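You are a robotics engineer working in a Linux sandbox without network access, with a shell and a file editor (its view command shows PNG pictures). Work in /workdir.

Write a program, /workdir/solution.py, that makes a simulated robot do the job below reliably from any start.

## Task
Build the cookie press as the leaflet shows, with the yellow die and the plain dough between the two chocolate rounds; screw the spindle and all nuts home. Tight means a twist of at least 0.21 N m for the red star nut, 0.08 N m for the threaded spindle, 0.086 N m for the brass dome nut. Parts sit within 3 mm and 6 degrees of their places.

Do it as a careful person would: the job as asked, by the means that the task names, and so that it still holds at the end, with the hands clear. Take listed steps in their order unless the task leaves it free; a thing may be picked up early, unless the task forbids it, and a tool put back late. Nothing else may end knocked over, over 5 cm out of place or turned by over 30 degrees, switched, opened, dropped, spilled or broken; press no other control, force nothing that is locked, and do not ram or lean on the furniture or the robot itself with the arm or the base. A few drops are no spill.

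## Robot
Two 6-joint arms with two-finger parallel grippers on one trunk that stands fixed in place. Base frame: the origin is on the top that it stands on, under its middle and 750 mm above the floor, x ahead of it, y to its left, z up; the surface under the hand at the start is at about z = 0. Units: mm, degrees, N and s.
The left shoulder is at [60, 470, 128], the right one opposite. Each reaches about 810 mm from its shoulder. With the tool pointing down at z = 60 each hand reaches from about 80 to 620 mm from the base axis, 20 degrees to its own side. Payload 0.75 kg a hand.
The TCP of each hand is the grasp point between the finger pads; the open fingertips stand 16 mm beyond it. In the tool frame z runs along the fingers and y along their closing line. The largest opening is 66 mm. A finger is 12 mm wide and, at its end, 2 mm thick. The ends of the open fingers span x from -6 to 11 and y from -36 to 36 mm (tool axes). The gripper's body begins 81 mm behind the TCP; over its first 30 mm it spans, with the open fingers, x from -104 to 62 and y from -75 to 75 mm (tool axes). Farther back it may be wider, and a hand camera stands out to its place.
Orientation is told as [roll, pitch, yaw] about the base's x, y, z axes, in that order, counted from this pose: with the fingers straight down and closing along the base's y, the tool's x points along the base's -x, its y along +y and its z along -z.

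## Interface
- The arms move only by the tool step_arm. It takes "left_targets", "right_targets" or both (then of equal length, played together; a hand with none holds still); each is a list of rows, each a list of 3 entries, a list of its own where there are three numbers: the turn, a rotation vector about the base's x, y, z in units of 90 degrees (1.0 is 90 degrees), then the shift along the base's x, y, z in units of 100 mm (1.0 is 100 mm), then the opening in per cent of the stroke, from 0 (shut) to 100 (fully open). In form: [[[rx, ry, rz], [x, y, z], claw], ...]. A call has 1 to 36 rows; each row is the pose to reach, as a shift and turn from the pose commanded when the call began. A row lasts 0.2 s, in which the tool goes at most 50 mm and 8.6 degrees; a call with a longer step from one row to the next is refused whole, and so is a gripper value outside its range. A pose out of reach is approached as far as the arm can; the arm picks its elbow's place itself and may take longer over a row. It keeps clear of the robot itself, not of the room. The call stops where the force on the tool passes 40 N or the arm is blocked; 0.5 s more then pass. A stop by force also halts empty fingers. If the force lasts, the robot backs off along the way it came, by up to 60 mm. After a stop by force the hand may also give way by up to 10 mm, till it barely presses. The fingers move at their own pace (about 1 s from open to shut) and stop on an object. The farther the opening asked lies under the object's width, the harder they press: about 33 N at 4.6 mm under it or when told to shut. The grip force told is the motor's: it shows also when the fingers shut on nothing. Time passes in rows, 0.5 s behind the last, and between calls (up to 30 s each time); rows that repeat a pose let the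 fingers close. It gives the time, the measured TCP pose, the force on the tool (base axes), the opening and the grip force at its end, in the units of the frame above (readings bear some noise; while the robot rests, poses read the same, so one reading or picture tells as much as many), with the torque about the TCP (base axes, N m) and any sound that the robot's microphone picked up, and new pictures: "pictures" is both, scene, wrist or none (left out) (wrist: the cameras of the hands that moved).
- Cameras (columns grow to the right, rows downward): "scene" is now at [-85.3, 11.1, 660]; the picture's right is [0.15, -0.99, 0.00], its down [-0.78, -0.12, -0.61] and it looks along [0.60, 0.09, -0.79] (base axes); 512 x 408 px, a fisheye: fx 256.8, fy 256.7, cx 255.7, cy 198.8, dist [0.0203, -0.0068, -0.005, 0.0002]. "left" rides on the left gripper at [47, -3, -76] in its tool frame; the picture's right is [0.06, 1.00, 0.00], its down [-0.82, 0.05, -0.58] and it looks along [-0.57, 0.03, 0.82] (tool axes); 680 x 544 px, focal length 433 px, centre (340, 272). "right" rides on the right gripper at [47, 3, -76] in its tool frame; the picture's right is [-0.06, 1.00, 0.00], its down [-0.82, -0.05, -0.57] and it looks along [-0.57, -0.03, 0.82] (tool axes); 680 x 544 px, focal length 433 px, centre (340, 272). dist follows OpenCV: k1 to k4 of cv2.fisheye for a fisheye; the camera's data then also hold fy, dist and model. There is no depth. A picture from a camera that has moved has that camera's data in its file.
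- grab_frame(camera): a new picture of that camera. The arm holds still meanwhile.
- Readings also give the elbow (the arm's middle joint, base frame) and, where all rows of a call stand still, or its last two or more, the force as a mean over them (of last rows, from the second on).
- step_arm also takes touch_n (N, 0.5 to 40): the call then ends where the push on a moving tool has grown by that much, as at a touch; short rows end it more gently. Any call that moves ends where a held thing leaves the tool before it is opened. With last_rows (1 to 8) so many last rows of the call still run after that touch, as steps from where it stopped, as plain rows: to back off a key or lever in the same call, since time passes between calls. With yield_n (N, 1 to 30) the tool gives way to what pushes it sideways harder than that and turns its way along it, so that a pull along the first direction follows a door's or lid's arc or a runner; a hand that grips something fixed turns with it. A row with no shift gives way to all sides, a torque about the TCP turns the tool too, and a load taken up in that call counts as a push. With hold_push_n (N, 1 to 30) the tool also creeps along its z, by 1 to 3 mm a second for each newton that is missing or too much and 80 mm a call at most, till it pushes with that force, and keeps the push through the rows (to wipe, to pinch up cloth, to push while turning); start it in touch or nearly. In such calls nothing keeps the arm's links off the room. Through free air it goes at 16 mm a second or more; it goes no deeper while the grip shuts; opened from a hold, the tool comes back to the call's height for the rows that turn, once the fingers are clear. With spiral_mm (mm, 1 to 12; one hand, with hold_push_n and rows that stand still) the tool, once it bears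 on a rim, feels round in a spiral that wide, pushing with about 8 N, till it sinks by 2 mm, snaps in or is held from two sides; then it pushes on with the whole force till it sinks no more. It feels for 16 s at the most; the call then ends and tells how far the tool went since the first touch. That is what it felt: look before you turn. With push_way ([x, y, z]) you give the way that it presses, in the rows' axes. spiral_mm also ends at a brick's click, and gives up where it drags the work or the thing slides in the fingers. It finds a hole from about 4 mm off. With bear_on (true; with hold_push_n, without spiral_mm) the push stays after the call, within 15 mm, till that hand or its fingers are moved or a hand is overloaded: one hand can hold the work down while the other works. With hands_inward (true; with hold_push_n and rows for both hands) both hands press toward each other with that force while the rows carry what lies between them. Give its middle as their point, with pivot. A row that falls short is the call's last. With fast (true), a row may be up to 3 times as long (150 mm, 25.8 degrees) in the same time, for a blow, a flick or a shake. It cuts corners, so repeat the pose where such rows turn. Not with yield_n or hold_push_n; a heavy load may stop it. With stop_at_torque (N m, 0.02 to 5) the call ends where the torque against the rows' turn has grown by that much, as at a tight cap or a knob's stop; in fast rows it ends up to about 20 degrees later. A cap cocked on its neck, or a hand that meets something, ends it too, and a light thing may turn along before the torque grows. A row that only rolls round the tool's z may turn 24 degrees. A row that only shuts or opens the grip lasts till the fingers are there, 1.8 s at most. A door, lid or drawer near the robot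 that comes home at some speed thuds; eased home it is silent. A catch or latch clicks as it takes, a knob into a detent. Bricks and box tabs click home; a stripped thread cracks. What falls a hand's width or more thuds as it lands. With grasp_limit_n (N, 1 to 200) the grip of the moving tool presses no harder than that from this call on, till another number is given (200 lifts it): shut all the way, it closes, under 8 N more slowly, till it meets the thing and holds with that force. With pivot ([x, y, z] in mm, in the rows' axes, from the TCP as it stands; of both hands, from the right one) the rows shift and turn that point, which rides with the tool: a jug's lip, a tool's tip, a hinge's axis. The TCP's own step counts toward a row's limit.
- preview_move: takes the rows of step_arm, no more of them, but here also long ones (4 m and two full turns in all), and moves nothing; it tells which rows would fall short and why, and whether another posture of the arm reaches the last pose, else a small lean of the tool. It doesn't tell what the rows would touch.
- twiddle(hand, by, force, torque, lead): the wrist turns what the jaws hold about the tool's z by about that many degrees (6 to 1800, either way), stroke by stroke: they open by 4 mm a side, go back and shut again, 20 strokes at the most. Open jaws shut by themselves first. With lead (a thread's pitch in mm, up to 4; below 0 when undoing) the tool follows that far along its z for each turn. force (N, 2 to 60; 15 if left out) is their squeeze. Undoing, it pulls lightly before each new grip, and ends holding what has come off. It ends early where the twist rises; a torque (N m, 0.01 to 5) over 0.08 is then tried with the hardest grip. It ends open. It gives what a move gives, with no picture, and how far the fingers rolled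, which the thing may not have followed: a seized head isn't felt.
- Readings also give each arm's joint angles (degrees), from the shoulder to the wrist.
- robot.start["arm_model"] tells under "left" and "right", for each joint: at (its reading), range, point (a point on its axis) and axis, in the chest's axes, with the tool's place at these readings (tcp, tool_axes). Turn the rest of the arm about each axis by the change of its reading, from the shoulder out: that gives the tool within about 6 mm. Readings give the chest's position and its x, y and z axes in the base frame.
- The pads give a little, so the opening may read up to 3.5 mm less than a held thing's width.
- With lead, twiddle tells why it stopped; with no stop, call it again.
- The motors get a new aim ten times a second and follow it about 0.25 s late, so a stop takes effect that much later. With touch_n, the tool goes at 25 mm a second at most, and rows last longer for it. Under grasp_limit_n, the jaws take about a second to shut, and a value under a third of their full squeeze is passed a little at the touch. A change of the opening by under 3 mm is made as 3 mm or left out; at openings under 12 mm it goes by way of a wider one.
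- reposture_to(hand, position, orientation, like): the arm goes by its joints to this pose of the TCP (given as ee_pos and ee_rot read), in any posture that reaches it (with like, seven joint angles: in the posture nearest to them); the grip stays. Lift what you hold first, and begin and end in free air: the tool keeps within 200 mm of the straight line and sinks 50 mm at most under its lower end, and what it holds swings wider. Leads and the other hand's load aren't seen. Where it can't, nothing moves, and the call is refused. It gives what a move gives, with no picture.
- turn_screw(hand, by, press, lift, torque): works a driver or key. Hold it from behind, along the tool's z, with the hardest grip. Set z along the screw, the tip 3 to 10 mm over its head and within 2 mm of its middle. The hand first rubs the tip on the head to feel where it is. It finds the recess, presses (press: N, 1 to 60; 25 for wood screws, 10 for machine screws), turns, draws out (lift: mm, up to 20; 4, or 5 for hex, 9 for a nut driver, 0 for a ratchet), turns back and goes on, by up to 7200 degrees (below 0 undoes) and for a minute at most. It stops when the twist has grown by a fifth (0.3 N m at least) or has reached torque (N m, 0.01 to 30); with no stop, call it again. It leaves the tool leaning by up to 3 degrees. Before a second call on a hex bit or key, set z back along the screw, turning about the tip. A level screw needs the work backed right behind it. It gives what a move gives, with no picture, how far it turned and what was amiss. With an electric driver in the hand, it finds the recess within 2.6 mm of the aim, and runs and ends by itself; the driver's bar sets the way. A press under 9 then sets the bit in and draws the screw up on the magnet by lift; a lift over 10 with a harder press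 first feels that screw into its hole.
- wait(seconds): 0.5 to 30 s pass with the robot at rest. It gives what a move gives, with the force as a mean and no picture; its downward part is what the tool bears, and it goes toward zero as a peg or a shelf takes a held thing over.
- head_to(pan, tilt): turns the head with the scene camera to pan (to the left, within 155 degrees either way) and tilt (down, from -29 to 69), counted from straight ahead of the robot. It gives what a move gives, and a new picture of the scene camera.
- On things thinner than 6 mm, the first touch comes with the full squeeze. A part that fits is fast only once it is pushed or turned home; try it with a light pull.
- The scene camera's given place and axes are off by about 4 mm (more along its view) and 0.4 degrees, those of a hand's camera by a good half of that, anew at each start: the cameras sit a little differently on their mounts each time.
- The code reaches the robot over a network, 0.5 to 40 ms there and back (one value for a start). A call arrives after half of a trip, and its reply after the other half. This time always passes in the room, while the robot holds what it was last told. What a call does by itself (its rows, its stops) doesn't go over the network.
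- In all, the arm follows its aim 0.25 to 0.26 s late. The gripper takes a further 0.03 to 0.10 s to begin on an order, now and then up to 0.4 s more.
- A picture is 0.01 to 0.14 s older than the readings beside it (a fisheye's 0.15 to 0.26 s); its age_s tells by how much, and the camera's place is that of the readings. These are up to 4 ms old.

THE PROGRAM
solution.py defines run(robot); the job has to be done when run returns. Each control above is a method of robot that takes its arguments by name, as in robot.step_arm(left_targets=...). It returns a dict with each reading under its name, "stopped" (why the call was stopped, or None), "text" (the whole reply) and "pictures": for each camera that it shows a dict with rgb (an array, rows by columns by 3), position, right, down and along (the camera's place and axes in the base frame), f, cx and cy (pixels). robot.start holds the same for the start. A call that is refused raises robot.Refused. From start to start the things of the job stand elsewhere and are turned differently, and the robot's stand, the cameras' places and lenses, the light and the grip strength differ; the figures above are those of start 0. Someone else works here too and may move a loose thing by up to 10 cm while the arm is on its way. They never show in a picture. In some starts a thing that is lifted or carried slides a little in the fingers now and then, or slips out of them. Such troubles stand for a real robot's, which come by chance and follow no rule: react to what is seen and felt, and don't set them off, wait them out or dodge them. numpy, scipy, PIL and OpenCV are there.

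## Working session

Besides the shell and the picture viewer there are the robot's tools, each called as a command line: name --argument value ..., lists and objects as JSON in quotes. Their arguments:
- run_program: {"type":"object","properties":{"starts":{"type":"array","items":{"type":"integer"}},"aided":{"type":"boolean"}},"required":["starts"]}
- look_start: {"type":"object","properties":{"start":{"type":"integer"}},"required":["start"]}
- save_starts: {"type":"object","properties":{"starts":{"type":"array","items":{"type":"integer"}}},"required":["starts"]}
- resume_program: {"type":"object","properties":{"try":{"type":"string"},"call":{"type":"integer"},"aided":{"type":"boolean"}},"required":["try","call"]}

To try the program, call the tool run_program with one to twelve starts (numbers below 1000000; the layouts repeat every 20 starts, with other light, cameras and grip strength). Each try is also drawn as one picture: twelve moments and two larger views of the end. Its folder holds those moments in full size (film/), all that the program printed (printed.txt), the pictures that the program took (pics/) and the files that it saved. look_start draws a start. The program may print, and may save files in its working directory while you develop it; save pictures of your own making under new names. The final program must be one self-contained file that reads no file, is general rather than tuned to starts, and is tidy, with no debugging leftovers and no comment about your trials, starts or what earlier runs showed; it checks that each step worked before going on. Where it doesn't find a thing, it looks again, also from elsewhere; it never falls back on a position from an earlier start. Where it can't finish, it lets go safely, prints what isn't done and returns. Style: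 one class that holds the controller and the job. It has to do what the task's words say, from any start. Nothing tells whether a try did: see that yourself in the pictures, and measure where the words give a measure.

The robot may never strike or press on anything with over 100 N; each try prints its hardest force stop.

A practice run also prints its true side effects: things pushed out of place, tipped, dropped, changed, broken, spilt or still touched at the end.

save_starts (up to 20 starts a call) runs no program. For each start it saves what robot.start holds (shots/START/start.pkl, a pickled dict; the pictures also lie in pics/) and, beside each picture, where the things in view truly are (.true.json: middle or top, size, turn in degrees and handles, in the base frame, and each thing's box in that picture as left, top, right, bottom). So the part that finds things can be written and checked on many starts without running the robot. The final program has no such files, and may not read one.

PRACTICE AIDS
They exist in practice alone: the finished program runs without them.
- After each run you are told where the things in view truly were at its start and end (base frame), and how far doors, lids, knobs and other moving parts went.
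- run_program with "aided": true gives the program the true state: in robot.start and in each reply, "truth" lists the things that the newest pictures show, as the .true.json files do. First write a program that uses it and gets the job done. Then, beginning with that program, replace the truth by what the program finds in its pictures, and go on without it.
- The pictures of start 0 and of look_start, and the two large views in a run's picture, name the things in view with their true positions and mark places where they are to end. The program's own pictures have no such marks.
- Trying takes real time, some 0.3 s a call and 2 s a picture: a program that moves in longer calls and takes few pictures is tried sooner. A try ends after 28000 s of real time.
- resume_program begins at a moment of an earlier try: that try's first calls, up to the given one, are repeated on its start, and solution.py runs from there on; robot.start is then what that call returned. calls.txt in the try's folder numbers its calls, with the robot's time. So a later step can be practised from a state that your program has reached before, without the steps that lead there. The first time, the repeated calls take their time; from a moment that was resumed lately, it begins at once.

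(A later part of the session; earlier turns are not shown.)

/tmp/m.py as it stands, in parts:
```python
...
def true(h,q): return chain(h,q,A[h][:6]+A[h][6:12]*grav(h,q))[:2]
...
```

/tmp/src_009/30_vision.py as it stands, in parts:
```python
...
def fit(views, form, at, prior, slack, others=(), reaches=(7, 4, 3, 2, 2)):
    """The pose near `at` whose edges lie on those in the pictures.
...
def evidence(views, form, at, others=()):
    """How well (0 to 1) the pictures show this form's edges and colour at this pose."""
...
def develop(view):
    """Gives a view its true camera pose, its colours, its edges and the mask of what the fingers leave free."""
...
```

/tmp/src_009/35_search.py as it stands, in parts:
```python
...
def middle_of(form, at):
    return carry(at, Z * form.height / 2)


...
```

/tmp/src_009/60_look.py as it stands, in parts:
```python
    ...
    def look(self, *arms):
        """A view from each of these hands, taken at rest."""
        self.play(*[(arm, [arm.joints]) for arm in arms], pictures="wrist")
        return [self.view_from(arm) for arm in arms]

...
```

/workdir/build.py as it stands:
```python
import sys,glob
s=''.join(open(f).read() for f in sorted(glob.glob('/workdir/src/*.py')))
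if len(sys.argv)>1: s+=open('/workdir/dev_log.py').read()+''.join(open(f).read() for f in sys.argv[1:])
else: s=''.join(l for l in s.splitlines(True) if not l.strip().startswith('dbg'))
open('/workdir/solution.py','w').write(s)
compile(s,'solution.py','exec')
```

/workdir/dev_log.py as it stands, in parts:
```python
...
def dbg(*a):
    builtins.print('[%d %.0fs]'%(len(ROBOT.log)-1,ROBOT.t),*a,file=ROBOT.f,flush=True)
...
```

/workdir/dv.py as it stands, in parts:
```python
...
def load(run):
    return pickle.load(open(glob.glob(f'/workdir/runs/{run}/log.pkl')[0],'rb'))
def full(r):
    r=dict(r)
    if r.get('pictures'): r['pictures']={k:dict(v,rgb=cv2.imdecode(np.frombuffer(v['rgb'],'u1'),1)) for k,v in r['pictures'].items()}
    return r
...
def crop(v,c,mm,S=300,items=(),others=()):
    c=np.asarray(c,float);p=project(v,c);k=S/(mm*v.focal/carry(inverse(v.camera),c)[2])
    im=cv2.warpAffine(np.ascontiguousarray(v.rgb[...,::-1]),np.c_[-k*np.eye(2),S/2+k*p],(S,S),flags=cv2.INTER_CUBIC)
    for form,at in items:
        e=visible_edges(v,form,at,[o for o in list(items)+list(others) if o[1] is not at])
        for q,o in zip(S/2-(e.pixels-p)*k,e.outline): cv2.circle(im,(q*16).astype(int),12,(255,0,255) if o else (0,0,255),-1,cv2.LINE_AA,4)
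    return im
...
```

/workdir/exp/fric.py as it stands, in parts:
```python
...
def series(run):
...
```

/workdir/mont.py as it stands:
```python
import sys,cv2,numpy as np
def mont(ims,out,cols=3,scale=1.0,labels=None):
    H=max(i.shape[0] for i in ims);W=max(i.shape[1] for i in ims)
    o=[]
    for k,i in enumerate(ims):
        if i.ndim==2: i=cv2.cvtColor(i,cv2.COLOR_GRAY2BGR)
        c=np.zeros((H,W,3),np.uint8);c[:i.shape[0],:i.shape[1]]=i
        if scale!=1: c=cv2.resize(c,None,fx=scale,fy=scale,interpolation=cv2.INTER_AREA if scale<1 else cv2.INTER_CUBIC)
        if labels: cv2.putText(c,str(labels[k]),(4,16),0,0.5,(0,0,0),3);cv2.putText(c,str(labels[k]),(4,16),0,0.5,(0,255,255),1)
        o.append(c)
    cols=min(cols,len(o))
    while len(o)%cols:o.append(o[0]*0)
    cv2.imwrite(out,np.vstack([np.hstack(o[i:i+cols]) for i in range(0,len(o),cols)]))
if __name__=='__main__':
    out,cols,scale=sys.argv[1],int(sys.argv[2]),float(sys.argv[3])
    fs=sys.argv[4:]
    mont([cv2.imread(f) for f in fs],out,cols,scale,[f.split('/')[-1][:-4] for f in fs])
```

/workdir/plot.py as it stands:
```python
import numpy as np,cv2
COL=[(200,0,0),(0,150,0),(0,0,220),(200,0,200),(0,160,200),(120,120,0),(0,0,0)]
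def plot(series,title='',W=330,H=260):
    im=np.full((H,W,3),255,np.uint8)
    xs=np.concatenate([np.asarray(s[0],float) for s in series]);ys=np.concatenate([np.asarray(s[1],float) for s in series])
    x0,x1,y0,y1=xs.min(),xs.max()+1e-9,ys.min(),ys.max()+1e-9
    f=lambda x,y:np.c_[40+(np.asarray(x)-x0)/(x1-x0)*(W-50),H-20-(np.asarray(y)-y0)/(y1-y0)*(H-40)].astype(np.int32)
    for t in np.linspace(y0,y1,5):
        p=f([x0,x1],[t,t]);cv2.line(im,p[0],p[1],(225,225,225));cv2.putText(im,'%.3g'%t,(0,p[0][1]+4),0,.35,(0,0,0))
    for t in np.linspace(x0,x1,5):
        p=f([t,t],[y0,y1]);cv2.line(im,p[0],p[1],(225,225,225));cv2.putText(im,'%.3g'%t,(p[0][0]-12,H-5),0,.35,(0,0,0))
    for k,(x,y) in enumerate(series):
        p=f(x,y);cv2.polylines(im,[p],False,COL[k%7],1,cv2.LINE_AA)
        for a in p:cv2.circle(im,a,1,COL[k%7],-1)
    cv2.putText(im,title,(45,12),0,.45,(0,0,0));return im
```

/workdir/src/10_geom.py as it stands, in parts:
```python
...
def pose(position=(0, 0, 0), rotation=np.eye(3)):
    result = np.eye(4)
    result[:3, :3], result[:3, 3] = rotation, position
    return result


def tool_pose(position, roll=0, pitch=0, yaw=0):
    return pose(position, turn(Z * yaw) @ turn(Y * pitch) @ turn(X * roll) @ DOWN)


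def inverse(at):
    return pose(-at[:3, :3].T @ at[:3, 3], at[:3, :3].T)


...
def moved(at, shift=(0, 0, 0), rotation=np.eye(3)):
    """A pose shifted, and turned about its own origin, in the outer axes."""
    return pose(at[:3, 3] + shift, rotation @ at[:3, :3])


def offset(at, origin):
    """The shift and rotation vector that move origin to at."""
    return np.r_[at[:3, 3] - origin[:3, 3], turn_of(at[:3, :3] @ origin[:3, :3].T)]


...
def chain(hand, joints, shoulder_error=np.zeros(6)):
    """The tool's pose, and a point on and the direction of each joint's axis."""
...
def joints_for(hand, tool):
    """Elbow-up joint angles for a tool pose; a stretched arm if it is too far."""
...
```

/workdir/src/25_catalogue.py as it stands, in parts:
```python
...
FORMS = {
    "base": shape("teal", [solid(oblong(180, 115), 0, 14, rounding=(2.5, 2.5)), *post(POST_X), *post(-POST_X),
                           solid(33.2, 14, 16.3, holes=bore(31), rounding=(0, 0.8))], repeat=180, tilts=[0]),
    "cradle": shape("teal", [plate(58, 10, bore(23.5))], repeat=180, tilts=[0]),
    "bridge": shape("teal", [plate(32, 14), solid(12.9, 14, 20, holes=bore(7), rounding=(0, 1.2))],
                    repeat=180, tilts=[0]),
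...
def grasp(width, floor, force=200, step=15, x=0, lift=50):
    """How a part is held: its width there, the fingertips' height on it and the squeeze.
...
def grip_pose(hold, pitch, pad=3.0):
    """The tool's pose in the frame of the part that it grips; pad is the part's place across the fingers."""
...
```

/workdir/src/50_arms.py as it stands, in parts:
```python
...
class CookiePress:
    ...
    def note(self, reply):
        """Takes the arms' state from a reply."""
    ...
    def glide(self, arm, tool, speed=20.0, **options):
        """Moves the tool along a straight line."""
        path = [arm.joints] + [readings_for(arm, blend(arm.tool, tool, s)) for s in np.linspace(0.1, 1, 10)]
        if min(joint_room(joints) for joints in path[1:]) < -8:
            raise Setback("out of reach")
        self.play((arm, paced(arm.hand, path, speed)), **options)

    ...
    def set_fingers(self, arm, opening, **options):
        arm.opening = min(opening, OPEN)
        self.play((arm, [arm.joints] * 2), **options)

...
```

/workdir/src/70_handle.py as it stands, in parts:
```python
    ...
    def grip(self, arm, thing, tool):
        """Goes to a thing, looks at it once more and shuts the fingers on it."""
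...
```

```bash
cd /workdir && cat >> dv.py <<'E'
def fits(run): return pickle.load(open(f'/workdir/runs/{run}/fits.pkl','rb'))
def fviews(log,f):
    V=[]
    for call,h,cam,tool,cast,free in f[6]:
        r=full(log[call][2]);p=r['pictures'][h]
        v=Record(arm=Record(hand=h,errors=np.zeros(24),cast=cast),joints=np.zeros(6),mount=pose(),rgb=p['rgb'],focal=p['f'],centre=np.array([p['cx'],p['cy']])-.5,width=r[h+'_gripper_width'],call=call)
        v.free=cv2.imdecode(free,0);develop(v);v.rgb=p['rgb'];v.camera,v.tool,v.free=cam,tool,cv2.imdecode(free,0);v.joints=joints_for(h,tool_pose(r[h+'_ee_pos'],*r[h+'_ee_rot']));V.append(v)
    return V
FORM=lambda n:FORMS[n.rstrip(' 12')]
def show(specs,out='v/a.png',cols=4,S=400,mm=None):
    ims=[];L=[]
    for run,name,lo,hi in specs:
        log=load(run)
        for f in fits(run):
            if f[1].startswith(name) and lo<=f[0]<=hi:
                fm=FORM(f[1])
                for v in fviews(log,f):
                    ims.append(crop(v,middle_of(fm,f[3]),mm or 2.8*np.hypot(fm.radius,fm.height/2),S,[(fm,f[3])],[(FORM(k),a) for k,a in f[5].items() if k!=f[1]]));L.append(f'{run[-2:]} {v.call} {f[1]} {f[4]:.2f}')
    mont(ims,out,cols,labels=L)
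E
cat > /tmp/a.py <<'E'
from dv import *
for n in (2,9,8,6):
    F=fits(f'012_start{n}')
    for f in [f for f in F if f[1]=='dish'][:5]: print(n,f[0],(inverse(f[6][0][3])@f[3])[:3,3],f[3][:3,3])
show([('012_start2','dish',120,146),('012_start9','dish',70,89)])
E
./py /tmp/a.py;  grep -v "settle\|option\|travel" runs/012_start2/log.txt | awk '/gripped dish/,/set in dish 1/' | cut -c1-130
```

```text
2 126 [ 3.07  3.62 61.76] [ 321.27 -111.58    9.02]
2 149 [ 1.05  0.65 18.18] [170.45  45.99  37.22]
2 151 [ 1.36  0.46 18.01] [158.34  53.71  26.92]
2 153 [ 1.35  0.58 17.87] [198.67  17.23 139.27]
2 170 [ 1.68  0.65 18.08] [166.86  43.64  29.66]
9 76 [ 0.26  3.57 62.7 ] [ 313.53 -143.07    9.  ]
9 85 [ 2.69  0.51 19.48] [170.83  64.11  21.66]
9 87 [ 2.81  0.8  19.16] [137.69  39.79 125.62]
9 89 [ 2.87  0.76 19.41] [177.31  71.38  54.04]
9 106 [ 2.85  0.84 19.38] [168.24  68.68  28.26]
8 106 [-4.16 -2.09 62.16] [ 307.95 -214.03    9.27]
8 116 [ 3.23 -0.31 21.16] [167.51  49.4   32.41]
8 118 [ 3.32 -0.47 21.07] [120.82  44.54 136.6 ]
8 120 [ 3.09 -0.51 21.09] [172.83  53.4   31.14]
8 135 [ 5.45  3.   57.36] [162.36  50.97  13.94]
6 77 [ 2.44  3.3  64.44] [ 267.56 -162.69    8.97]
[146 280s] gripped dish 57.0 31.7
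[149 290s] fit dish 0.69 [ 0.9   1.74 -0.19  0.54 -1.31  1.73] [170.45  45.99  37.22]
[151 292s] fit dish 0.69 [-0.09 -0.35  0.17 -0.3   0.63  0.  ] [158.34  53.71  26.92]
[153 297s] fit dish 0.72 [-0.07  0.1   0.14 -0.15 -0.15 -0.01] [198.67  17.23 139.27]
[153 297s] fit base 0.8 [ 0.36 -0.9  -0.36 -0.06 -0.09 -0.17] [166.38  42.29  -0.42]
[165 310s]   feel [ 0.27  0.59 -3.67 -0.08 -0.19 -0.01] 0.0 [-0.8, 1.6, 9.1] 57.0
[166 311s]   feel [ 0.27  0.59 -3.67 -0.08 -0.19 -0.01] 2.0 [-0.2, -0.3, 11.1] 57.0
[167 312s]   feel [ 0.37  0.59 -3.67 -0.08 -0.19 -0.01] 4.1 [-0.3, 0.6, 13.1] 57.0
[167 312s] set in dish 0 left 3.7 depth -1.2
[170 314s] fit dish 0.7 [-0.29 -0.18 -0.21 -0.22  0.39  0.  ] [166.86  43.64  29.66]
[172 316s] fit dish 0.69 [-0.02 -0.24  0.15 -0.22 -0.2  -0.  ] [159.51  52.21  29.45]
[174 321s] fit dish 0.7 [-0.31  0.12  0.03  0.27  0.31  0.  ] [197.25  14.39 141.2 ]
[174 321s] fit base 0.84 [-0.07 -0.26 -0.15  0.13  0.04 -0.15] [166.31  42.03  -0.57]
[185 333s]   feel [ 0.22  0.37 -3.43 -0.01  0.2  -0.  ] 0.0 [1.5, 7.9, 8.9] 57.0
[186 334s]   feel [ 0.2   0.33 -3.55 -0.15  0.21 -0.09] 2.1 [0.2, -1.1, 5.7] 57.0
[187 335s]   feel [ 0.31  0.33 -3.55 -0.15  0.21 -0.09] 4.2 [-0.2, -0.2, 9.2] 57.0
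[187 335s] set in dish 1 left 3.6 depth -1.1
```

View /workdir/v/a.png

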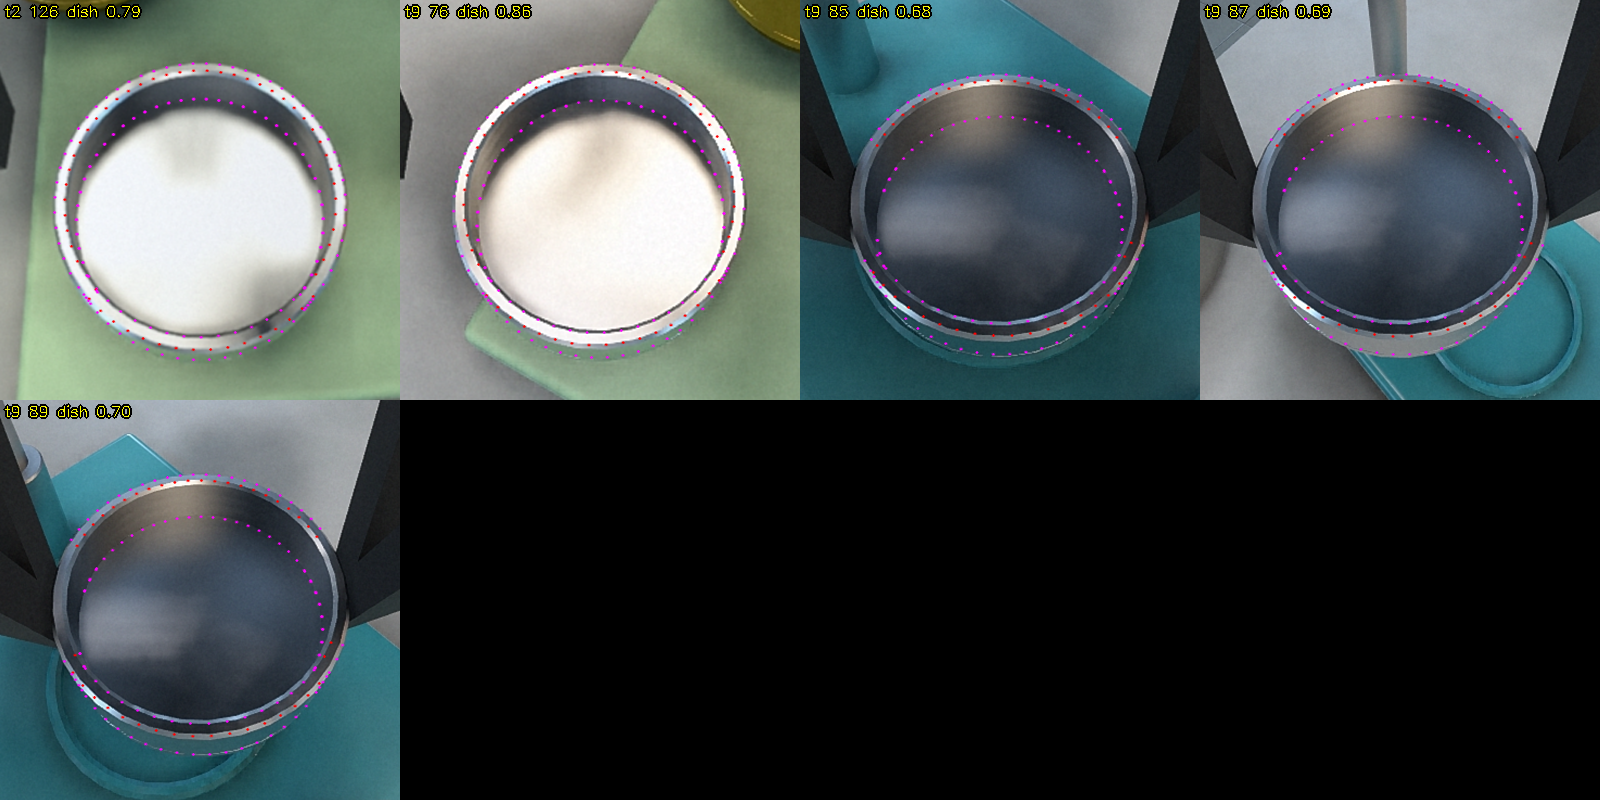

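```bash
cd /workdir && cat > /tmp/a.py <<'E'
from dv import *
sys.path.insert(0,'exp')
from fric import series
import re,itertools
for n in (2,3,5,6,8,9):
    L=open(f'runs/012_start{n}/log.txt').read().splitlines()
    print(n,[len(list(g)) for k,g in itertools.groupby(L,lambda l:'settle' in l) if k])
def tau(h,q,r):
    t,p,a=chain(h,q)
    return (np.cross(a,p[4]-p)@np.array(r[h+'_ft_force'])/1000)[:3]
for run,lo,hi in (('012_start2',127,145),('012_start9',90,103)):
  log=load(run);L=open(f'runs/{run}/log.txt').read()
  for s in series(run):
    if lo<=s.i<=hi: print(s.i,s.n,s.dc,s.dq,tau(s.h,s.q,log[s.i][2]).round(1),(re.findall(r'\[%d \d+s\]   \w+ (\[.*?\])'%s.i,L)+[''])[0])
E
./py /tmp/a.py
```

```text
2 [12, 1, 1, 16, 11, 10, 9, 3, 14, 3, 5, 11]
3 [6, 1, 3, 10, 3, 16, 8, 16, 16, 16, 16, 14, 5, 16]
5 [14, 8, 10, 2, 16, 1, 4]
6 [3, 1]
8 [12, 1, 2, 6, 1, 3, 6, 1, 3, 6]
9 [2, 1, 12, 5, 4, 2, 4, 16, 16, 13]
127 3 [ 0.09  1.65  2.49  0.23 -3.76 -0.26] [ 0.29  1.63  1.85  0.   -3.92  0.02] [-0.4 -1.2 -1.1] 
128 1 [ 0.    1.4   0.95 -0.22 -1.79 -0.04] [ 0.02  1.15  1.14  0.07 -1.74 -0.05] [ 0.4 -1.3 -0.9] [ 2.41  2.15 -5.03  0.95 -0.5   0.03]
129 1 [ 0.    0.36  0.46 -0.14 -1.59  0.27] [-0.03  0.31  0.53 -0.29 -1.73  0.17] [-0.8 -1.4 -0.8] [-0.01  0.77 -0.14  0.38  0.23  0.08]
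130 1 [-0.    0.    0.    0.3  -0.13 -0.23] [ 0.02  0.3  -0.11  0.21  0.06 -0.09] [ 0.1 -1.  -0.4] [ 0.74  0.4   1.67  0.47 -0.07  0.08]
131 1 [-0.    0.   -0.   -0.25 -0.16 -0.03] [ 0.   -0.03  0.06  0.05 -0.13 -0.22] [-0.4 -0.9  0. ] [ 0.83  0.18  1.75  0.37 -0.05 -0.12]
132 1 [ 0.    0.    0.   -0.12 -0.13  0.39] [ 0.01 -0.02  0.09 -0.33 -0.51  0.29] [-0.3 -0.8 -0.9] [-0.78 -0.35  2.02  0.19  0.45 -0.  ]
133 1 [-0.35 -0.    0.    0.57  0.31 -0.54] [ 0.01  0.05  0.03  0.25  0.31 -0.02] [ 0.3 -0.3 -0.4] [0.81 0.28 2.55 0.38 0.04 0.09]
134 1 [-0.13  0.    0.    0.2  -0.31 -0.3 ] [-0.01 -0.01 -0.01  0.49  0.08 -0.25] [ 0.  -0.9 -0.1] [ 2.16 -0.47  2.42  0.17 -0.35  0.09]
135 1 [-0.13  0.    0.   -0.33 -0.19 -0.13] [-0.08 -0.    0.05 -0.1  -0.11 -0.13] [ 0.1 -0.2  0.1] [ 1.32  0.04  2.61  0.17 -0.24 -0.01]
136 1 [ 0.    0.    0.   -0.24 -0.17  0.35] [-0.04 -0.   -0.01 -0.26 -0.39 -0.1 ] [ 0.2 -0.4 -0.4] [-0.48 -0.49  2.58 -0.02  0.18 -0.2 ]
137 1 [ 0.   -0.   -0.    0.2   0.3   0.14] [ 0.01  0.03  0.   -0.12  0.14  0.27] [ 0.1 -0.4 -0.3] [-0.35  0.15  2.82  0.18  0.16 -0.  ]
138 1 [-0.    0.   -0.    0.09  0.02 -0.29] [-0.01 -0.01  0.03  0.4  -0.02 -0.3 ] [ 0.2 -0.4 -0.3] [ 0.67 -0.5   2.88 -0.02 -0.12 -0.1 ]
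139 1 [ 0.    0.   -0.   -0.37 -0.02  0.4 ] [-0.02  0.01  0.   -0.52  0.16  0.43] [-0.  -0.5 -0.5] [-0.44  1.09  2.95  0.38  0.14  0.09]
140 1 [-0.    0.    0.    0.41 -0.13 -0.42] [ 0.01 -0.    0.02  0.4  -0.01 -0.19] [ 0.2 -0.9 -0.5] [ 0.69  0.34  3.01  0.17 -0.14  0.09]
141 1 [-0.    0.    0.   -0.25 -0.14 -0.05] [ 0.01 -0.   -0.   -0.03 -0.14 -0.07] [ 0.4 -0.6 -0. ] [ 0.37 -0.08  3.    0.08 -0.03 -0.  ]
142 1 [ 0.    0.   -0.   -0.08 -0.03  0.24] [-0.02  0.01  0.01 -0.   -0.02 -0.02] [ 0.2 -0.5 -0. ] [ 0.26  0.02  3.1   0.08 -0.03 -0.  ]
143 1 [ 0.    0.    0.   -0.04 -0.04  0.02] [-0.02  0.01  0.02 -0.22 -0.29 -0.01] [ 0.6 -1.7 -1.1] [-1.01 -0.19  3.28 -0.01  0.27 -0.09]
144 1 [ 0.   -0.   -0.    0.34  0.32 -0.14] [-0.06 -0.02 -0.03  0.24  0.44 -0.19] [ 0.5 -0.8 -0. ] [ 0.07  0.74  3.01  0.17 -0.13 -0.11]
145 1 [ 0.    0.    0.    0.08 -0.3   0.04] [ 0.   -0.02  0.04 -0.   -0.02  0.  ] [-0.1 -1.2 -0. ] 
90 3 [ 1.22 -2.99  8.82  0.21 -7.67  0.91] [ 0.78 -1.67  9.41  0.12 -8.02  0.48] [ 0.1  2.1 -0.5] [ 0.43  3.7  -2.41  0.44 -0.08 -0.01]
91 1 [-0.01  1.91 -0.41  0.08 -0.52 -0.07] [-0.02  0.01  0.1   0.28 -0.82 -0.07] [-0.4 -0.8 -0.4] [ 0.77  0.94 -1.79 -0.32 -0.21  0.  ]
92 1 [-0.    0.44 -0.54 -0.29  0.47  0.02] [ 0.01  0.32  0.04 -0.21 -0.01  0.15] [-0.3 -1.7 -0.3] [ 0.24  1.87  1.5   0.08 -0.07  0.1 ]
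93 1 [-0.    0.2  -0.59  0.2   0.3  -0.2 ] [ 0.03  0.37 -0.59  0.01  0.5  -0.08] [-0.5 -1.5  0.5] [ 0.46  1.55  1.99  0.35 -0.13 -0.  ]
94 1 [ 0.    0.01 -0.29 -0.21  0.05  0.1 ] [ 0.01  0.25 -0.45  0.01  0.48  0.  ] [-0.5 -1.   0.9] [ 0.58  1.64  2.07  0.63 -0.19 -0.01]
95 1 [ 0.    0.01  0.   -0.07 -0.53  0.17] [-0.    0.14 -0.32 -0.16 -0.67  0.04] [-0.4 -0.2  0. ] [-0.73 -2.03  1.8  -0.17  0.12 -0.  ]
96 1 [ 0.   -2.36  1.3   0.14  0.38 -0.18] [ 0.06 -0.69  0.46 -0.07  0.58 -0.04] [ 0.4  2.3 -0.4] [ 0.15  1.01 -2.4   0.19  0.12 -0.11]
97 1 [ 0.    0.01 -0.   -0.   -0.37  0.25] [-0.01 -0.32  0.5   0.07 -0.54 -0.02] [-0.5  2.2 -0.3] [ 0.24  0.79 -2.89 -0.17  0.12 -0.1 ]
98 1 [-0.01  2.59 -1.33 -0.12  0.21  0.07] [ 0.03  0.77 -0.35  0.01  0.    0.03] [ 0.6 -1.2  0.8] [ 0.5   0.51  2.69  0.24  0.04 -0.1 ]
99 1 [ 0.    0.01 -0.39 -0.07  0.36  0.08] [ 0.    0.11 -0.37  0.    0.25 -0.  ] [ 0.3 -0.6  1.1] [ 0.4  -0.09  1.88  0.24  0.04 -0.1 ]
100 1 [ 0.    0.   -0.   -0.08 -0.09  0.1 ] [-0.02  0.12 -0.2   0.07  0.15 -0.04] [-0.  -0.8  1.1] [ 0.43 -0.27  1.98  0.3  -0.05 -0.11]
101 1 [ 0.01 -2.27  1.29 -0.1  -0.15  0.11] [ 0.01 -0.23  0.07 -0.22  0.25  0.45] [0.2 2.6 0.1] [-0.13  0.68  0.08  0.41  0.14  0.29]
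102 1 [-0.01 -0.01  0.51  0.24 -0.77 -0.45] [-0.01 -0.18  0.27 -0.01 -0.51 -0.  ] [-0.1  2.1 -0.3] [-0.46 -0.26 -5.3  -0.    0.23  0.3 ]
103 1 [-0.   -0.01  0.48  0.09 -0.55 -0.22] [ 0.   -0.06  0.35 -0.   -0.43  0.01] [ 0.4  2.2 -0.3] [-0.47 -0.3  -4.09 -0.14  0.26  0.3 ]
```

```bash
cd /workdir && cat > /tmp/a.py <<'E'
from dv import *
import json
T=json.load(open(glob.glob('shots/7/**/*scene*.true.json',recursive=True)[0]))
T=T if isinstance(T,list) else T.get('things',T)
for t in T: print(t['name'],t.get('size'),end='; ')
log=load('011_start7')
for i in (8,35,36,37): print('\n',i,{k:v for k,v in log[i][1].items() if 'targets' not in k},log[i][1]['right_targets'][-1][2],log[i][2]['time_s'],log[i][2]['right_gripper_width'],log[i][2]['right_finger_force'],[l for l in log[i][2]["text"].splitlines() if not l.startswith(("left_", "right_", "chest", "head"))])
show([('011_start7','',0,40)],cols=5,S=360)
E
./py /tmp/a.py; tail -32 runs/011_start7/log.txt | head -12 | cut -c1-130
```

```text
cookie press base [180.0, 115.0, 202.0]; drip dish [58.0, 58.0, 16.0]; cradle plate [158.0, 58.0, 10.0]; brass die cup [56.0, 56.0, 30.0]; yellow flower die [45.0, 45.0, 9.0]; clear press barrel [45.0, 45.0, 80.0]; chocolate dough round [36.0, 36.0, 22.0]; plain dough round [36.0, 36.0, 22.0]; chocolate dough round [36.0, 36.0, 22.0]; white piston [38.0, 38.0, 26.0]; spacer tube [18.0, 18.0, 110.0]; spacer tube [18.0, 18.0, 110.0]; press bridge [158.0, 32.0, 20.0]; black hand grip [58.0, 58.0, 12.0]; red star nut [32.0, 28.0, 17.0]; red star nut [32.0, 28.0, 17.0]; 
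 8 {'grasp_limit_n': 15} 0.0 485.0 44.2 12.7 ['time_s: 485.0', "right joints allow a turn about the tool's z of: [170.0, -180.0]"]

 35 {} 75.75757575757575 525.8 49.9 0.0 ['time_s: 525.8', "right joints allow a turn about the tool's z of: [170.0, -180.0]"]

 36 {} 75.75757575757575 526.5 49.9 0.1 ['time_s: 526.5', "right joints allow a turn about the tool's z of: [170.0, -180.0]"]

 37 {'grasp_limit_n': 4} 0.0 529.1 30.2 0.1 ['time_s: 529.1', "right joints allow a turn about the tool's z of: [170.0, -180.0]"]
[28 516s]   option right 20 0.52 1.05 [ 49.  36. -14.   2.  88.   4.] [ 73.  28. -12.  16.  61. 131.]
[28 516s] travel right 18 1 [51. 11. 15. -1. 54.  6.]
[30 521s] fit chocolate dough 1 0.68 [ 0.23 -0.29 -0.07  0.   -0.    0.  ] [ 332.06 -138.98    9.82]
[32 524s]   feel [  2.79   2.47 -19.32  -0.04   0.2    0.21] 0.0 [0.7, 1.6, 1.8] 49.9
[33 524s]   feel [  1.76   2.31 -10.69  -0.03   0.2    0.21] 0.0 [-1.0, 1.5, 3.0] 49.9
[34 525s]   feel [ 0.57  0.95 -2.84  0.04  0.13  0.22] 0.0 [1.2, 1.4, 3.2] 49.9
[35 526s]   feel [ 0.38  0.51 -0.94 -0.1   0.13 -0.5 ] 0.5 [-0.3, 1.0, 3.1] 49.9
[36 526s]   feel [-0.    0.63  1.08 -0.1  -0.01 -0.22] 0.0 [-0.6, 1.1, 2.1] 49.9
[36 526s]   settle [-0.    0.63  1.08 -0.1  -0.01 -0.22]
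[37 529s] gripped chocolate dough 1 30.2 0.1
[37 529s] Traceback (most recent call last):
  File "solution.py", line 1654, in run
```

View /workdir/v/a.png

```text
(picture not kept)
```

```bash
cd /workdir && cat > /tmp/sn.py <<'E'
T=lambda r:[l for l in r["text"].splitlines() if not l.startswith(("left_", "right_", "chest", "head"))]
for name,F in (("chocolate dough 1",4),("plain dough",2),("chocolate dough 2",6)):
    th=s.things[name];th.grasp=grasp(36,8,force=F)
    arm=s.arms[1];tool=th.at@grip_pose(th.grasp,0);tool=pose(tool[:3,3],tool_pose((0,0,0),0,0,45)[:3,:3])
    try: s.grip(arm,th,tool)
    except Setback as e: dbg(e)
    for k in range(3):
        s.note(robot.wait(seconds=1));dbg('wait',arm.width,s.reply['right_finger_force'])
    s.look(arm);dbg('look',arm.width,s.reply['right_finger_force'])
    t0=arm.tool
    try:
        s.glide(arm,moved(t0,Z*15),10);s.look(arm);dbg('up',arm.width,s.reply['right_finger_force'])
        s.note(robot.wait(seconds=8));s.look(arm);dbg('up',arm.width,s.reply['right_finger_force'])
        s.glide(arm,moved(t0,Z*2),10)
    except Setback as e: dbg(e)
    arm.load=None;s.set_fingers(arm,50);s.look(arm);s.glide(arm,moved(t0,Z*50))
s.glide(arm,moved(arm.tool,Z*80));s.set_fingers(arm,20,grasp_limit_n=200)
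for by in (60,400):
    dbg('before',arm.joints,arm.tool[:3,3]);s.note(robot.twiddle(hand='right',by=by,force=15,torque=0.3,lead=2));dbg('tw',arm.joints,arm.tool[:3,3],arm.width,T(s.reply),s.reply['stopped'])
E
python mk.py 3 009_start7:4:16:/tmp/sn.py; head -3 runs/011_start7/calls.txt
```

```text
runs/009_start7 4 call 286 (add the resumed calls) t 473
1 1.6 s step_arm
2 4.0 s step_arm
3 4.7 s step_arm
```

resume_program --try "009_start7" --call 286

```text
start 7: the program ran to its end; ended at 574 s after 64 calls; force stops 0; side effects: none; picture: runs/013_start7/film.png
truly, at the start (base frame, mm): cookie press base middle [266.0, 104.0, 101.0], turned 117.0 degrees; drip dish middle [250.0, -73.0, 18.0], turned -87.0 degrees; cradle plate middle [265.0, 392.0, 15.0], turned -90.0 degrees; brass die cup middle [328.0, -69.0, 25.0], turned -87.0 degrees; yellow flower die middle [257.0, -217.0, 15.0], turned -87.0 degrees; clear press barrel middle [410.0, -36.0, 50.0], turned 133.0 degrees; chocolate dough round middle [331.0, -141.0, 21.0], turned -87.0 degrees; plain dough round middle [335.0, -213.0, 21.0], turned -87.0 degrees; chocolate dough round middle [338.0, -285.0, 21.0], turned -87.0 degrees; white piston middle [425.0, -139.0, 23.0], turned 15.0 degrees; spacer tube middle [430.0, 450.0, 65.0], turned -90.0 degrees; spacer tube middle [430.0, 395.0, 65.0], turned -90.0 degrees; press bridge middle [343.0, 392.0, 20.0], turned -90.0 degrees; black hand grip middle [420.0, 267.0, 16.0], turned -90.0 degrees; red star nut middle [260.0, 263.0, 19.0], turned -90.0 degrees; red star nut middle [322.0, 263.0, 19.0], turned -90.0 degrees
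truly, at the end (base frame, mm): cookie press base middle [162.0, 60.0, 101.0], turned -179.0 degrees; cradle plate middle [162.0, 59.0, 57.0], turned 1.0 degrees; brass die cup middle [162.0, 59.0, 67.0], turned -106.0 degrees; yellow flower die middle [162.0, 58.0, 70.0], turned -90.0 degrees; clear press barrel middle [410.0, -36.0, 50.0], turned 133.0 degrees; chocolate dough round middle [333.0, -143.0, 21.0], turned -86.0 degrees; plain dough round middle [336.0, -214.0, 21.0], turned -86.0 degrees; chocolate dough round middle [341.0, -286.0, 21.0], turned -84.0 degrees; white piston middle [425.0, -139.0, 23.0], turned 15.0 degrees; spacer tube middle [430.0, 450.0, 65.0], turned -90.0 degrees; spacer tube middle [430.0, 395.0, 65.0], turned -90.0 degrees; press bridge middle [343.0, 392.0, 20.0], turned -90.0 degrees; black hand grip middle [420.0, 267.0, 16.0], turned -90.0 degrees; red star nut middle [260.0, 263.0, 19.0], turned -90.0 degrees; red star nut middle [322.0, 263.0, 19.0], turned -90.0 degrees; threaded spindle middle [430.0, 330.0, 53.0], turned -90.0 degrees
```

```bash
cd /workdir; grep -v "settle\|feel\|travel" runs/013_start7/log.txt | cut -c1-420; cat > /tmp/a.py <<'E'
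from dv import *
log=load('013_start7');ims=[];L=[]
for i,(n,a,r) in enumerate(log):
    if i and not isinstance(r,str) and r.get('pictures'): ims.append(np.ascontiguousarray(full(r)['pictures']['right']['rgb'][150:450,170:510,::-1]));L.append(i)
mont(ims,'v/a.png',5,labels=L)
E
./py /tmp/a.py
```

```text
[2 477s] fit chocolate dough 1 0.69 [ 0.52 -0.13  0.    0.    0.    0.  ] [ 332.35 -138.82    9.89]
[7 483s] gripped chocolate dough 1 31.7 3.3
[8 485s] wait 31.7 3.3
[9 486s] wait 31.7 3.2
[10 488s] wait 31.7 3.3
[11 489s] look 31.7 3.6
[13 490s] up 31.7 3.3
[15 500s] up 31.7 3.0
[21 507s] fit plain dough 0.73 [ 0.42 -0.46  0.09  0.   -0.    0.  ] [ 336.1  -210.63    9.51]
[28 514s] gripped plain dough 34.1 1.3
[29 516s] wait 30.7 2.1
[30 517s] wait 31.2 4.5
[31 519s] wait 31.2 3.7
[32 519s] look 31.2 4.1
[34 521s] up 31.2 3.8
[36 530s] up 31.2 4.0
[42 538s] fit chocolate dough 2 0.69 [ 0.33 -0.34 -0.    0.   -0.   -0.  ] [ 340.2  -282.65    9.64]
[48 545s] gripped chocolate dough 2 30.5 5.3
[48 545s] the grip on the chocolate dough 2 failed
[49 546s] wait 30.5 5.0
[50 548s] wait 30.5 4.9
[51 550s] wait 30.5 4.6
[52 550s] look 30.5 4.3
[54 552s] up 30.5 5.3
[56 561s] up 30.5 4.6
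[62 569s] before [ 32.78  -2.7   16.     0.52  76.71 -12.24] [ 343.41 -281.68  161.82]
[63 572s] tw [ 32.73  -2.64  15.85   0.52  76.8  -12.19] [ 343.91 -281.68  162.22] 0.0 ['time_s: 571.7', 'fingers rolled: 0.0', 'strokes: 0', 'stopped: the jaws are shut, and hold nothing'] the jaws are shut, and hold nothing
[63 572s] before [ 32.73  -2.64  15.85   0.52  76.8  -12.19] [ 343.91 -281.68  162.22]
[64 574s] tw [ 32.76  -2.7   15.86   0.44  76.73 -12.14] [ 344.11 -281.68  162.52] 0.0 ['time_s: 573.7', 'fingers rolled: 0.0', 'strokes: 0', 'stopped: the jaws are shut, and hold nothing'] the jaws are shut, and hold nothing
```

View /workdir/v/a.png

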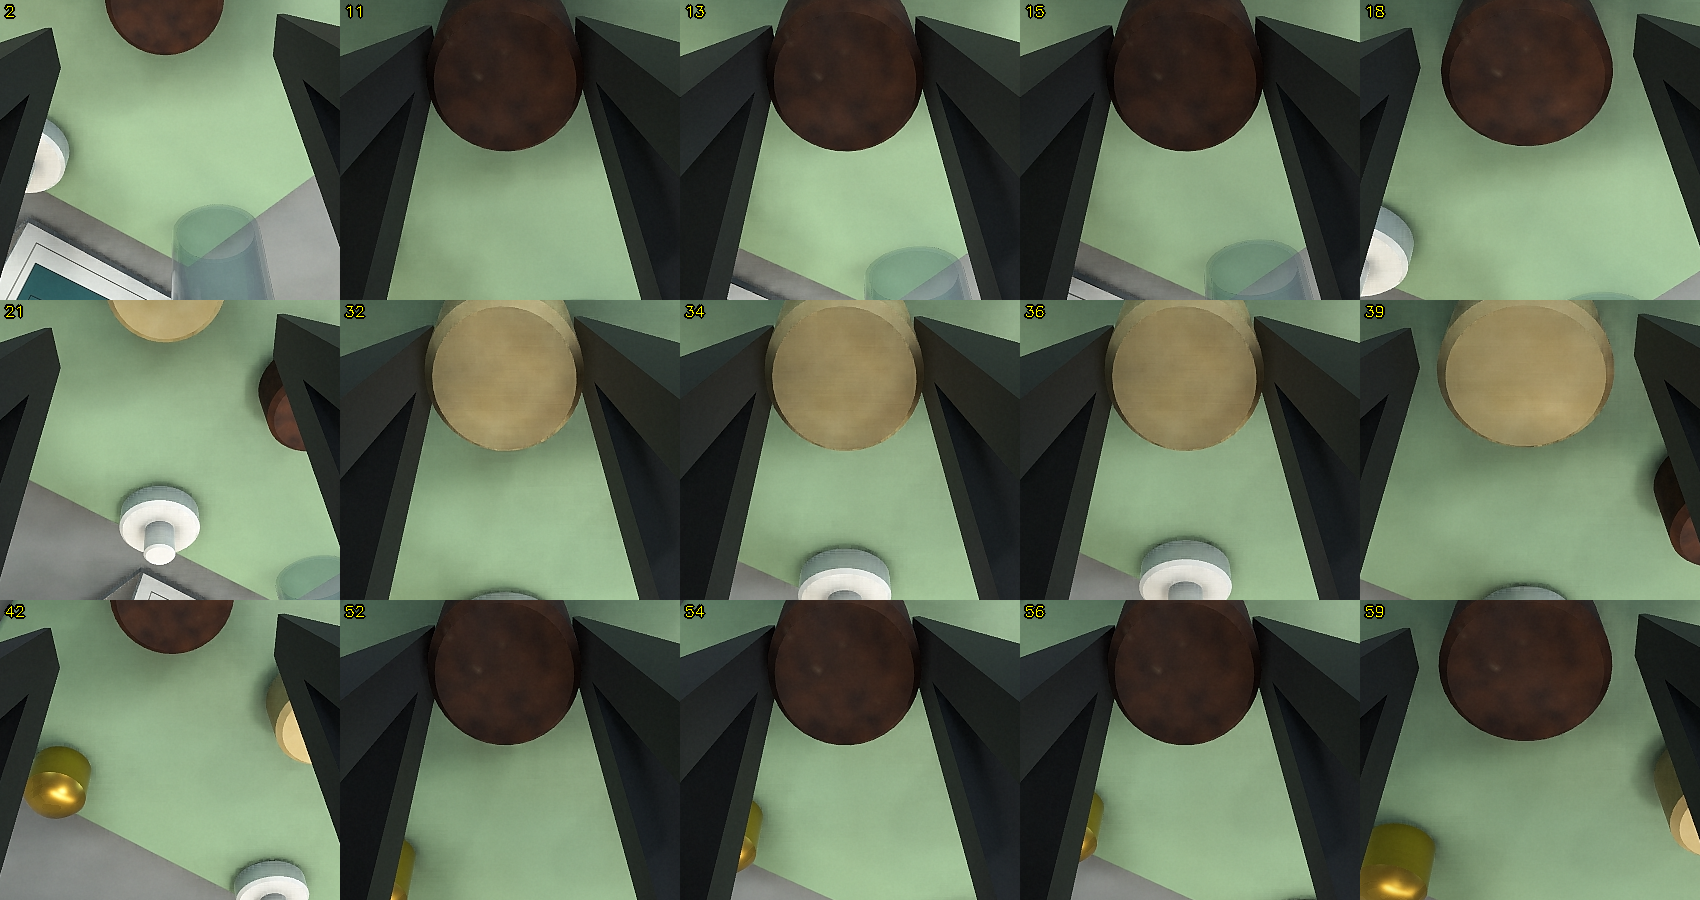

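```bash
cd /workdir
cat > /tmp/a.py <<'E'
from dv import *
for run in ['009_start7','011_start7']+['012_start%d'%n for n in (2,9,8,5,3)]:
    log=load(run)
    for f in fits(run):
        if len(f[6])<2: continue
        V=fviews(log,f);O=[(FORM(k),a) for k,a in f[5].items() if k!=f[1]];fm=FORM(f[1]);o=[]
        for sl in ([3,3,3,.15,.15,1],[3,3,3,1,1,1]):
            a=fit(V,fm,f[3],f[3],sl,O,(4,3,2,2,2,2,2));o+=[offset(a,f[3])[:5],round(evidence(V,fm,a,O),2)]
        print(run,f[0],f[1],''.join(v.arm.hand[0] for v in V),round(f[3][2,3],1),round(f[4],2),*o)
E
./py /tmp/a.py
```

```text
009_start7 131 base rr -1.3 0.86 [-0.07 -0.06  0.15 -0.    0.02] 0.86 [-0.07 -0.07  0.17 -0.02  0.04] 0.86
009_start7 144 dish rr 12.8 0.88 [-0.15  0.21 -0.11  0.01 -0.01] 0.88 [-0.11  0.25 -0.17  0.07 -0.18] 0.88
009_start7 169 base ll -1.4 0.84 [ 0.04  0.02 -0.19  0.02  0.03] 0.84 [-0.01  0.01 -0.09  0.04  0.19] 0.84
009_start7 197 cradle ll 51.5 0.9 [-0.02 -0.    0.01  0.01  0.01] 0.9 [-0.02 -0.    0.01  0.01  0.01] 0.9
009_start7 215 cup rr 10.1 0.91 [ 0.03  0.03 -0.15  0.03 -0.  ] 0.91 [ 0.03  0.09 -0.16  0.31 -0.04] 0.91
009_start7 228 cup rr 9.9 0.87 [ 0.04  0.01 -0.08  0.04 -0.05] 0.87 [ 0.16  0.09 -0.11  0.31 -0.41] 0.87
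009_start7 247 yellow die rr 21.6 0.82 [ 0.   -0.23  0.12  0.01 -0.01] 0.81 [-0.   -0.19  0.08  0.21 -0.31] 0.81
009_start7 267 cradle rr 51.5 0.58 [0.01 0.08 0.08 0.   0.01] 0.59 [0.01 0.04 0.04 0.21 0.3 ] 0.59
009_start7 286 cup rr 51.1 0.9 [ 0.07  0.01 -0.02 -0.01 -0.02] 0.9 [ 0.1   0.   -0.02 -0.04 -0.09] 0.9
011_start7 15 cup rr 50.9 0.8 [ 0.   -0.13 -0.21  0.02  0.  ] 0.8 [-0.09  0.01 -0.01  0.41  0.1 ] 0.8
011_start7 28 barrel rr 73.2 0.8 [ 0.02 -0.05  0.07 -0.01  0.02] 0.8 [ 0.01 -0.04  0.04  0.01  0.04] 0.8
012_start2 153 base rr -0.4 0.8 [ 0.05  0.06 -0.33  0.03 -0.1 ] 0.81 [ 0.06  0.12 -0.6   0.26 -0.31] 0.82
012_start2 174 base rr -0.6 0.84 [-0.06 -0.01 -0.13  0.06 -0.03] 0.84 [-0.12  0.03 -0.25  0.21 -0.17] 0.84
012_start2 233 base rr -0.6 0.86 [-0.22  0.01 -0.03  0.07 -0.  ] 0.85 [-0.26  0.05 -0.14  0.2  -0.12] 0.86
012_start9 89 base rr -0.1 0.85 [-0.06  0.06 -0.28  0.04  0.04] 0.85 [-0.07  0.08 -0.34  0.06  0.08] 0.84
012_start9 110 base rr -0.1 0.85 [-0.02  0.04 -0.07  0.03  0.03] 0.84 [-0.05  0.06 -0.1   0.05  0.05] 0.84
012_start9 151 base rr -0.2 0.84 [ 0.    0.02 -0.06  0.01  0.  ] 0.84 [ 0.01  0.02 -0.06  0.01  0.  ] 0.84
012_start8 120 base rr -0.2 0.81 [ 0.03 -0.03 -0.05 -0.02  0.  ] 0.82 [ 0.03 -0.05 -0.02 -0.04 -0.01] 0.82
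012_start8 135 dish rr 13.9 0.81 [ 0.2   0.04  0.16 -0.02  0.  ] 0.81 [ 0.22 -0.04  0.27 -0.33  0.12] 0.81
012_start8 150 base ll -0.2 0.76 [-0.03  0.09  0.25  0.03  0.01] 0.77 [-0.03  0.1   0.21  0.07  0.01] 0.76
012_start8 167 base ll -0.2 0.79 [-0.21 -0.14  0.34  0.    0.04] 0.8 [-0.29 -0.13  0.49  0.02  0.08] 0.8
012_start8 199 cradle ll 52.3 0.88 [ 0.  0.  0.  0. -0.] 0.88 [ 0.    0.    0.    0.01 -0.01] 0.88
012_start8 214 cup rr 9.9 0.9 [ 0.05 -0.04 -0.33  0.05 -0.01] 0.9 [ 0.06  0.1  -0.31  0.43 -0.02] 0.91
012_start8 225 yellow die rr 33.7 0.78 [ 0.05  0.1   0.04 -0.   -0.  ] 0.78 [ 0.02  0.07  0.05  0.04 -0.21] 0.79
012_start5 170 base ll -0.8 0.85 [ 0.17 -0.2  -0.3  -0.06 -0.05] 0.85 [-0.01 -0.12 -0.49 -0.32 -0.09] 0.85
012_start5 195 dish ll 12.3 0.67 [-0.24  0.03 -0.97  0.04 -0.03] 0.68 [-0.18  0.21 -0.97  1.04 -0.48] 0.68
012_start5 211 base ll -0.8 0.82 [ 0.02 -0.11 -0.33  0.    0.02] 0.82 [ 0.05 -0.06 -0.31  0.02  0.03] 0.82
012_start5 241 cradle ll 53.1 0.9 [-0.01  0.01  0.01 -0.   -0.01] 0.9 [-0.01  0.04  0.02  0.02 -0.  ] 0.9
012_start3 217 base ll -0.8 0.85 [ 0.57 -0.17 -0.14  0.04 -0.08] 0.86 [ 0.11 -0.07 -0.19 -0.18 -0.16] 0.85
012_start3 235 base ll -0.9 0.87 [ 0.04 -0.16 -0.25 -0.01 -0.04] 0.87 [ 0.   -0.23 -0.45 -0.45 -0.37] 0.87
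012_start3 326 base ll -1.0 0.87 [-0.07  0.03  0.23 -0.03  0.02] 0.87 [-0.11  0.06  0.25 -0.05  0.03] 0.87
```

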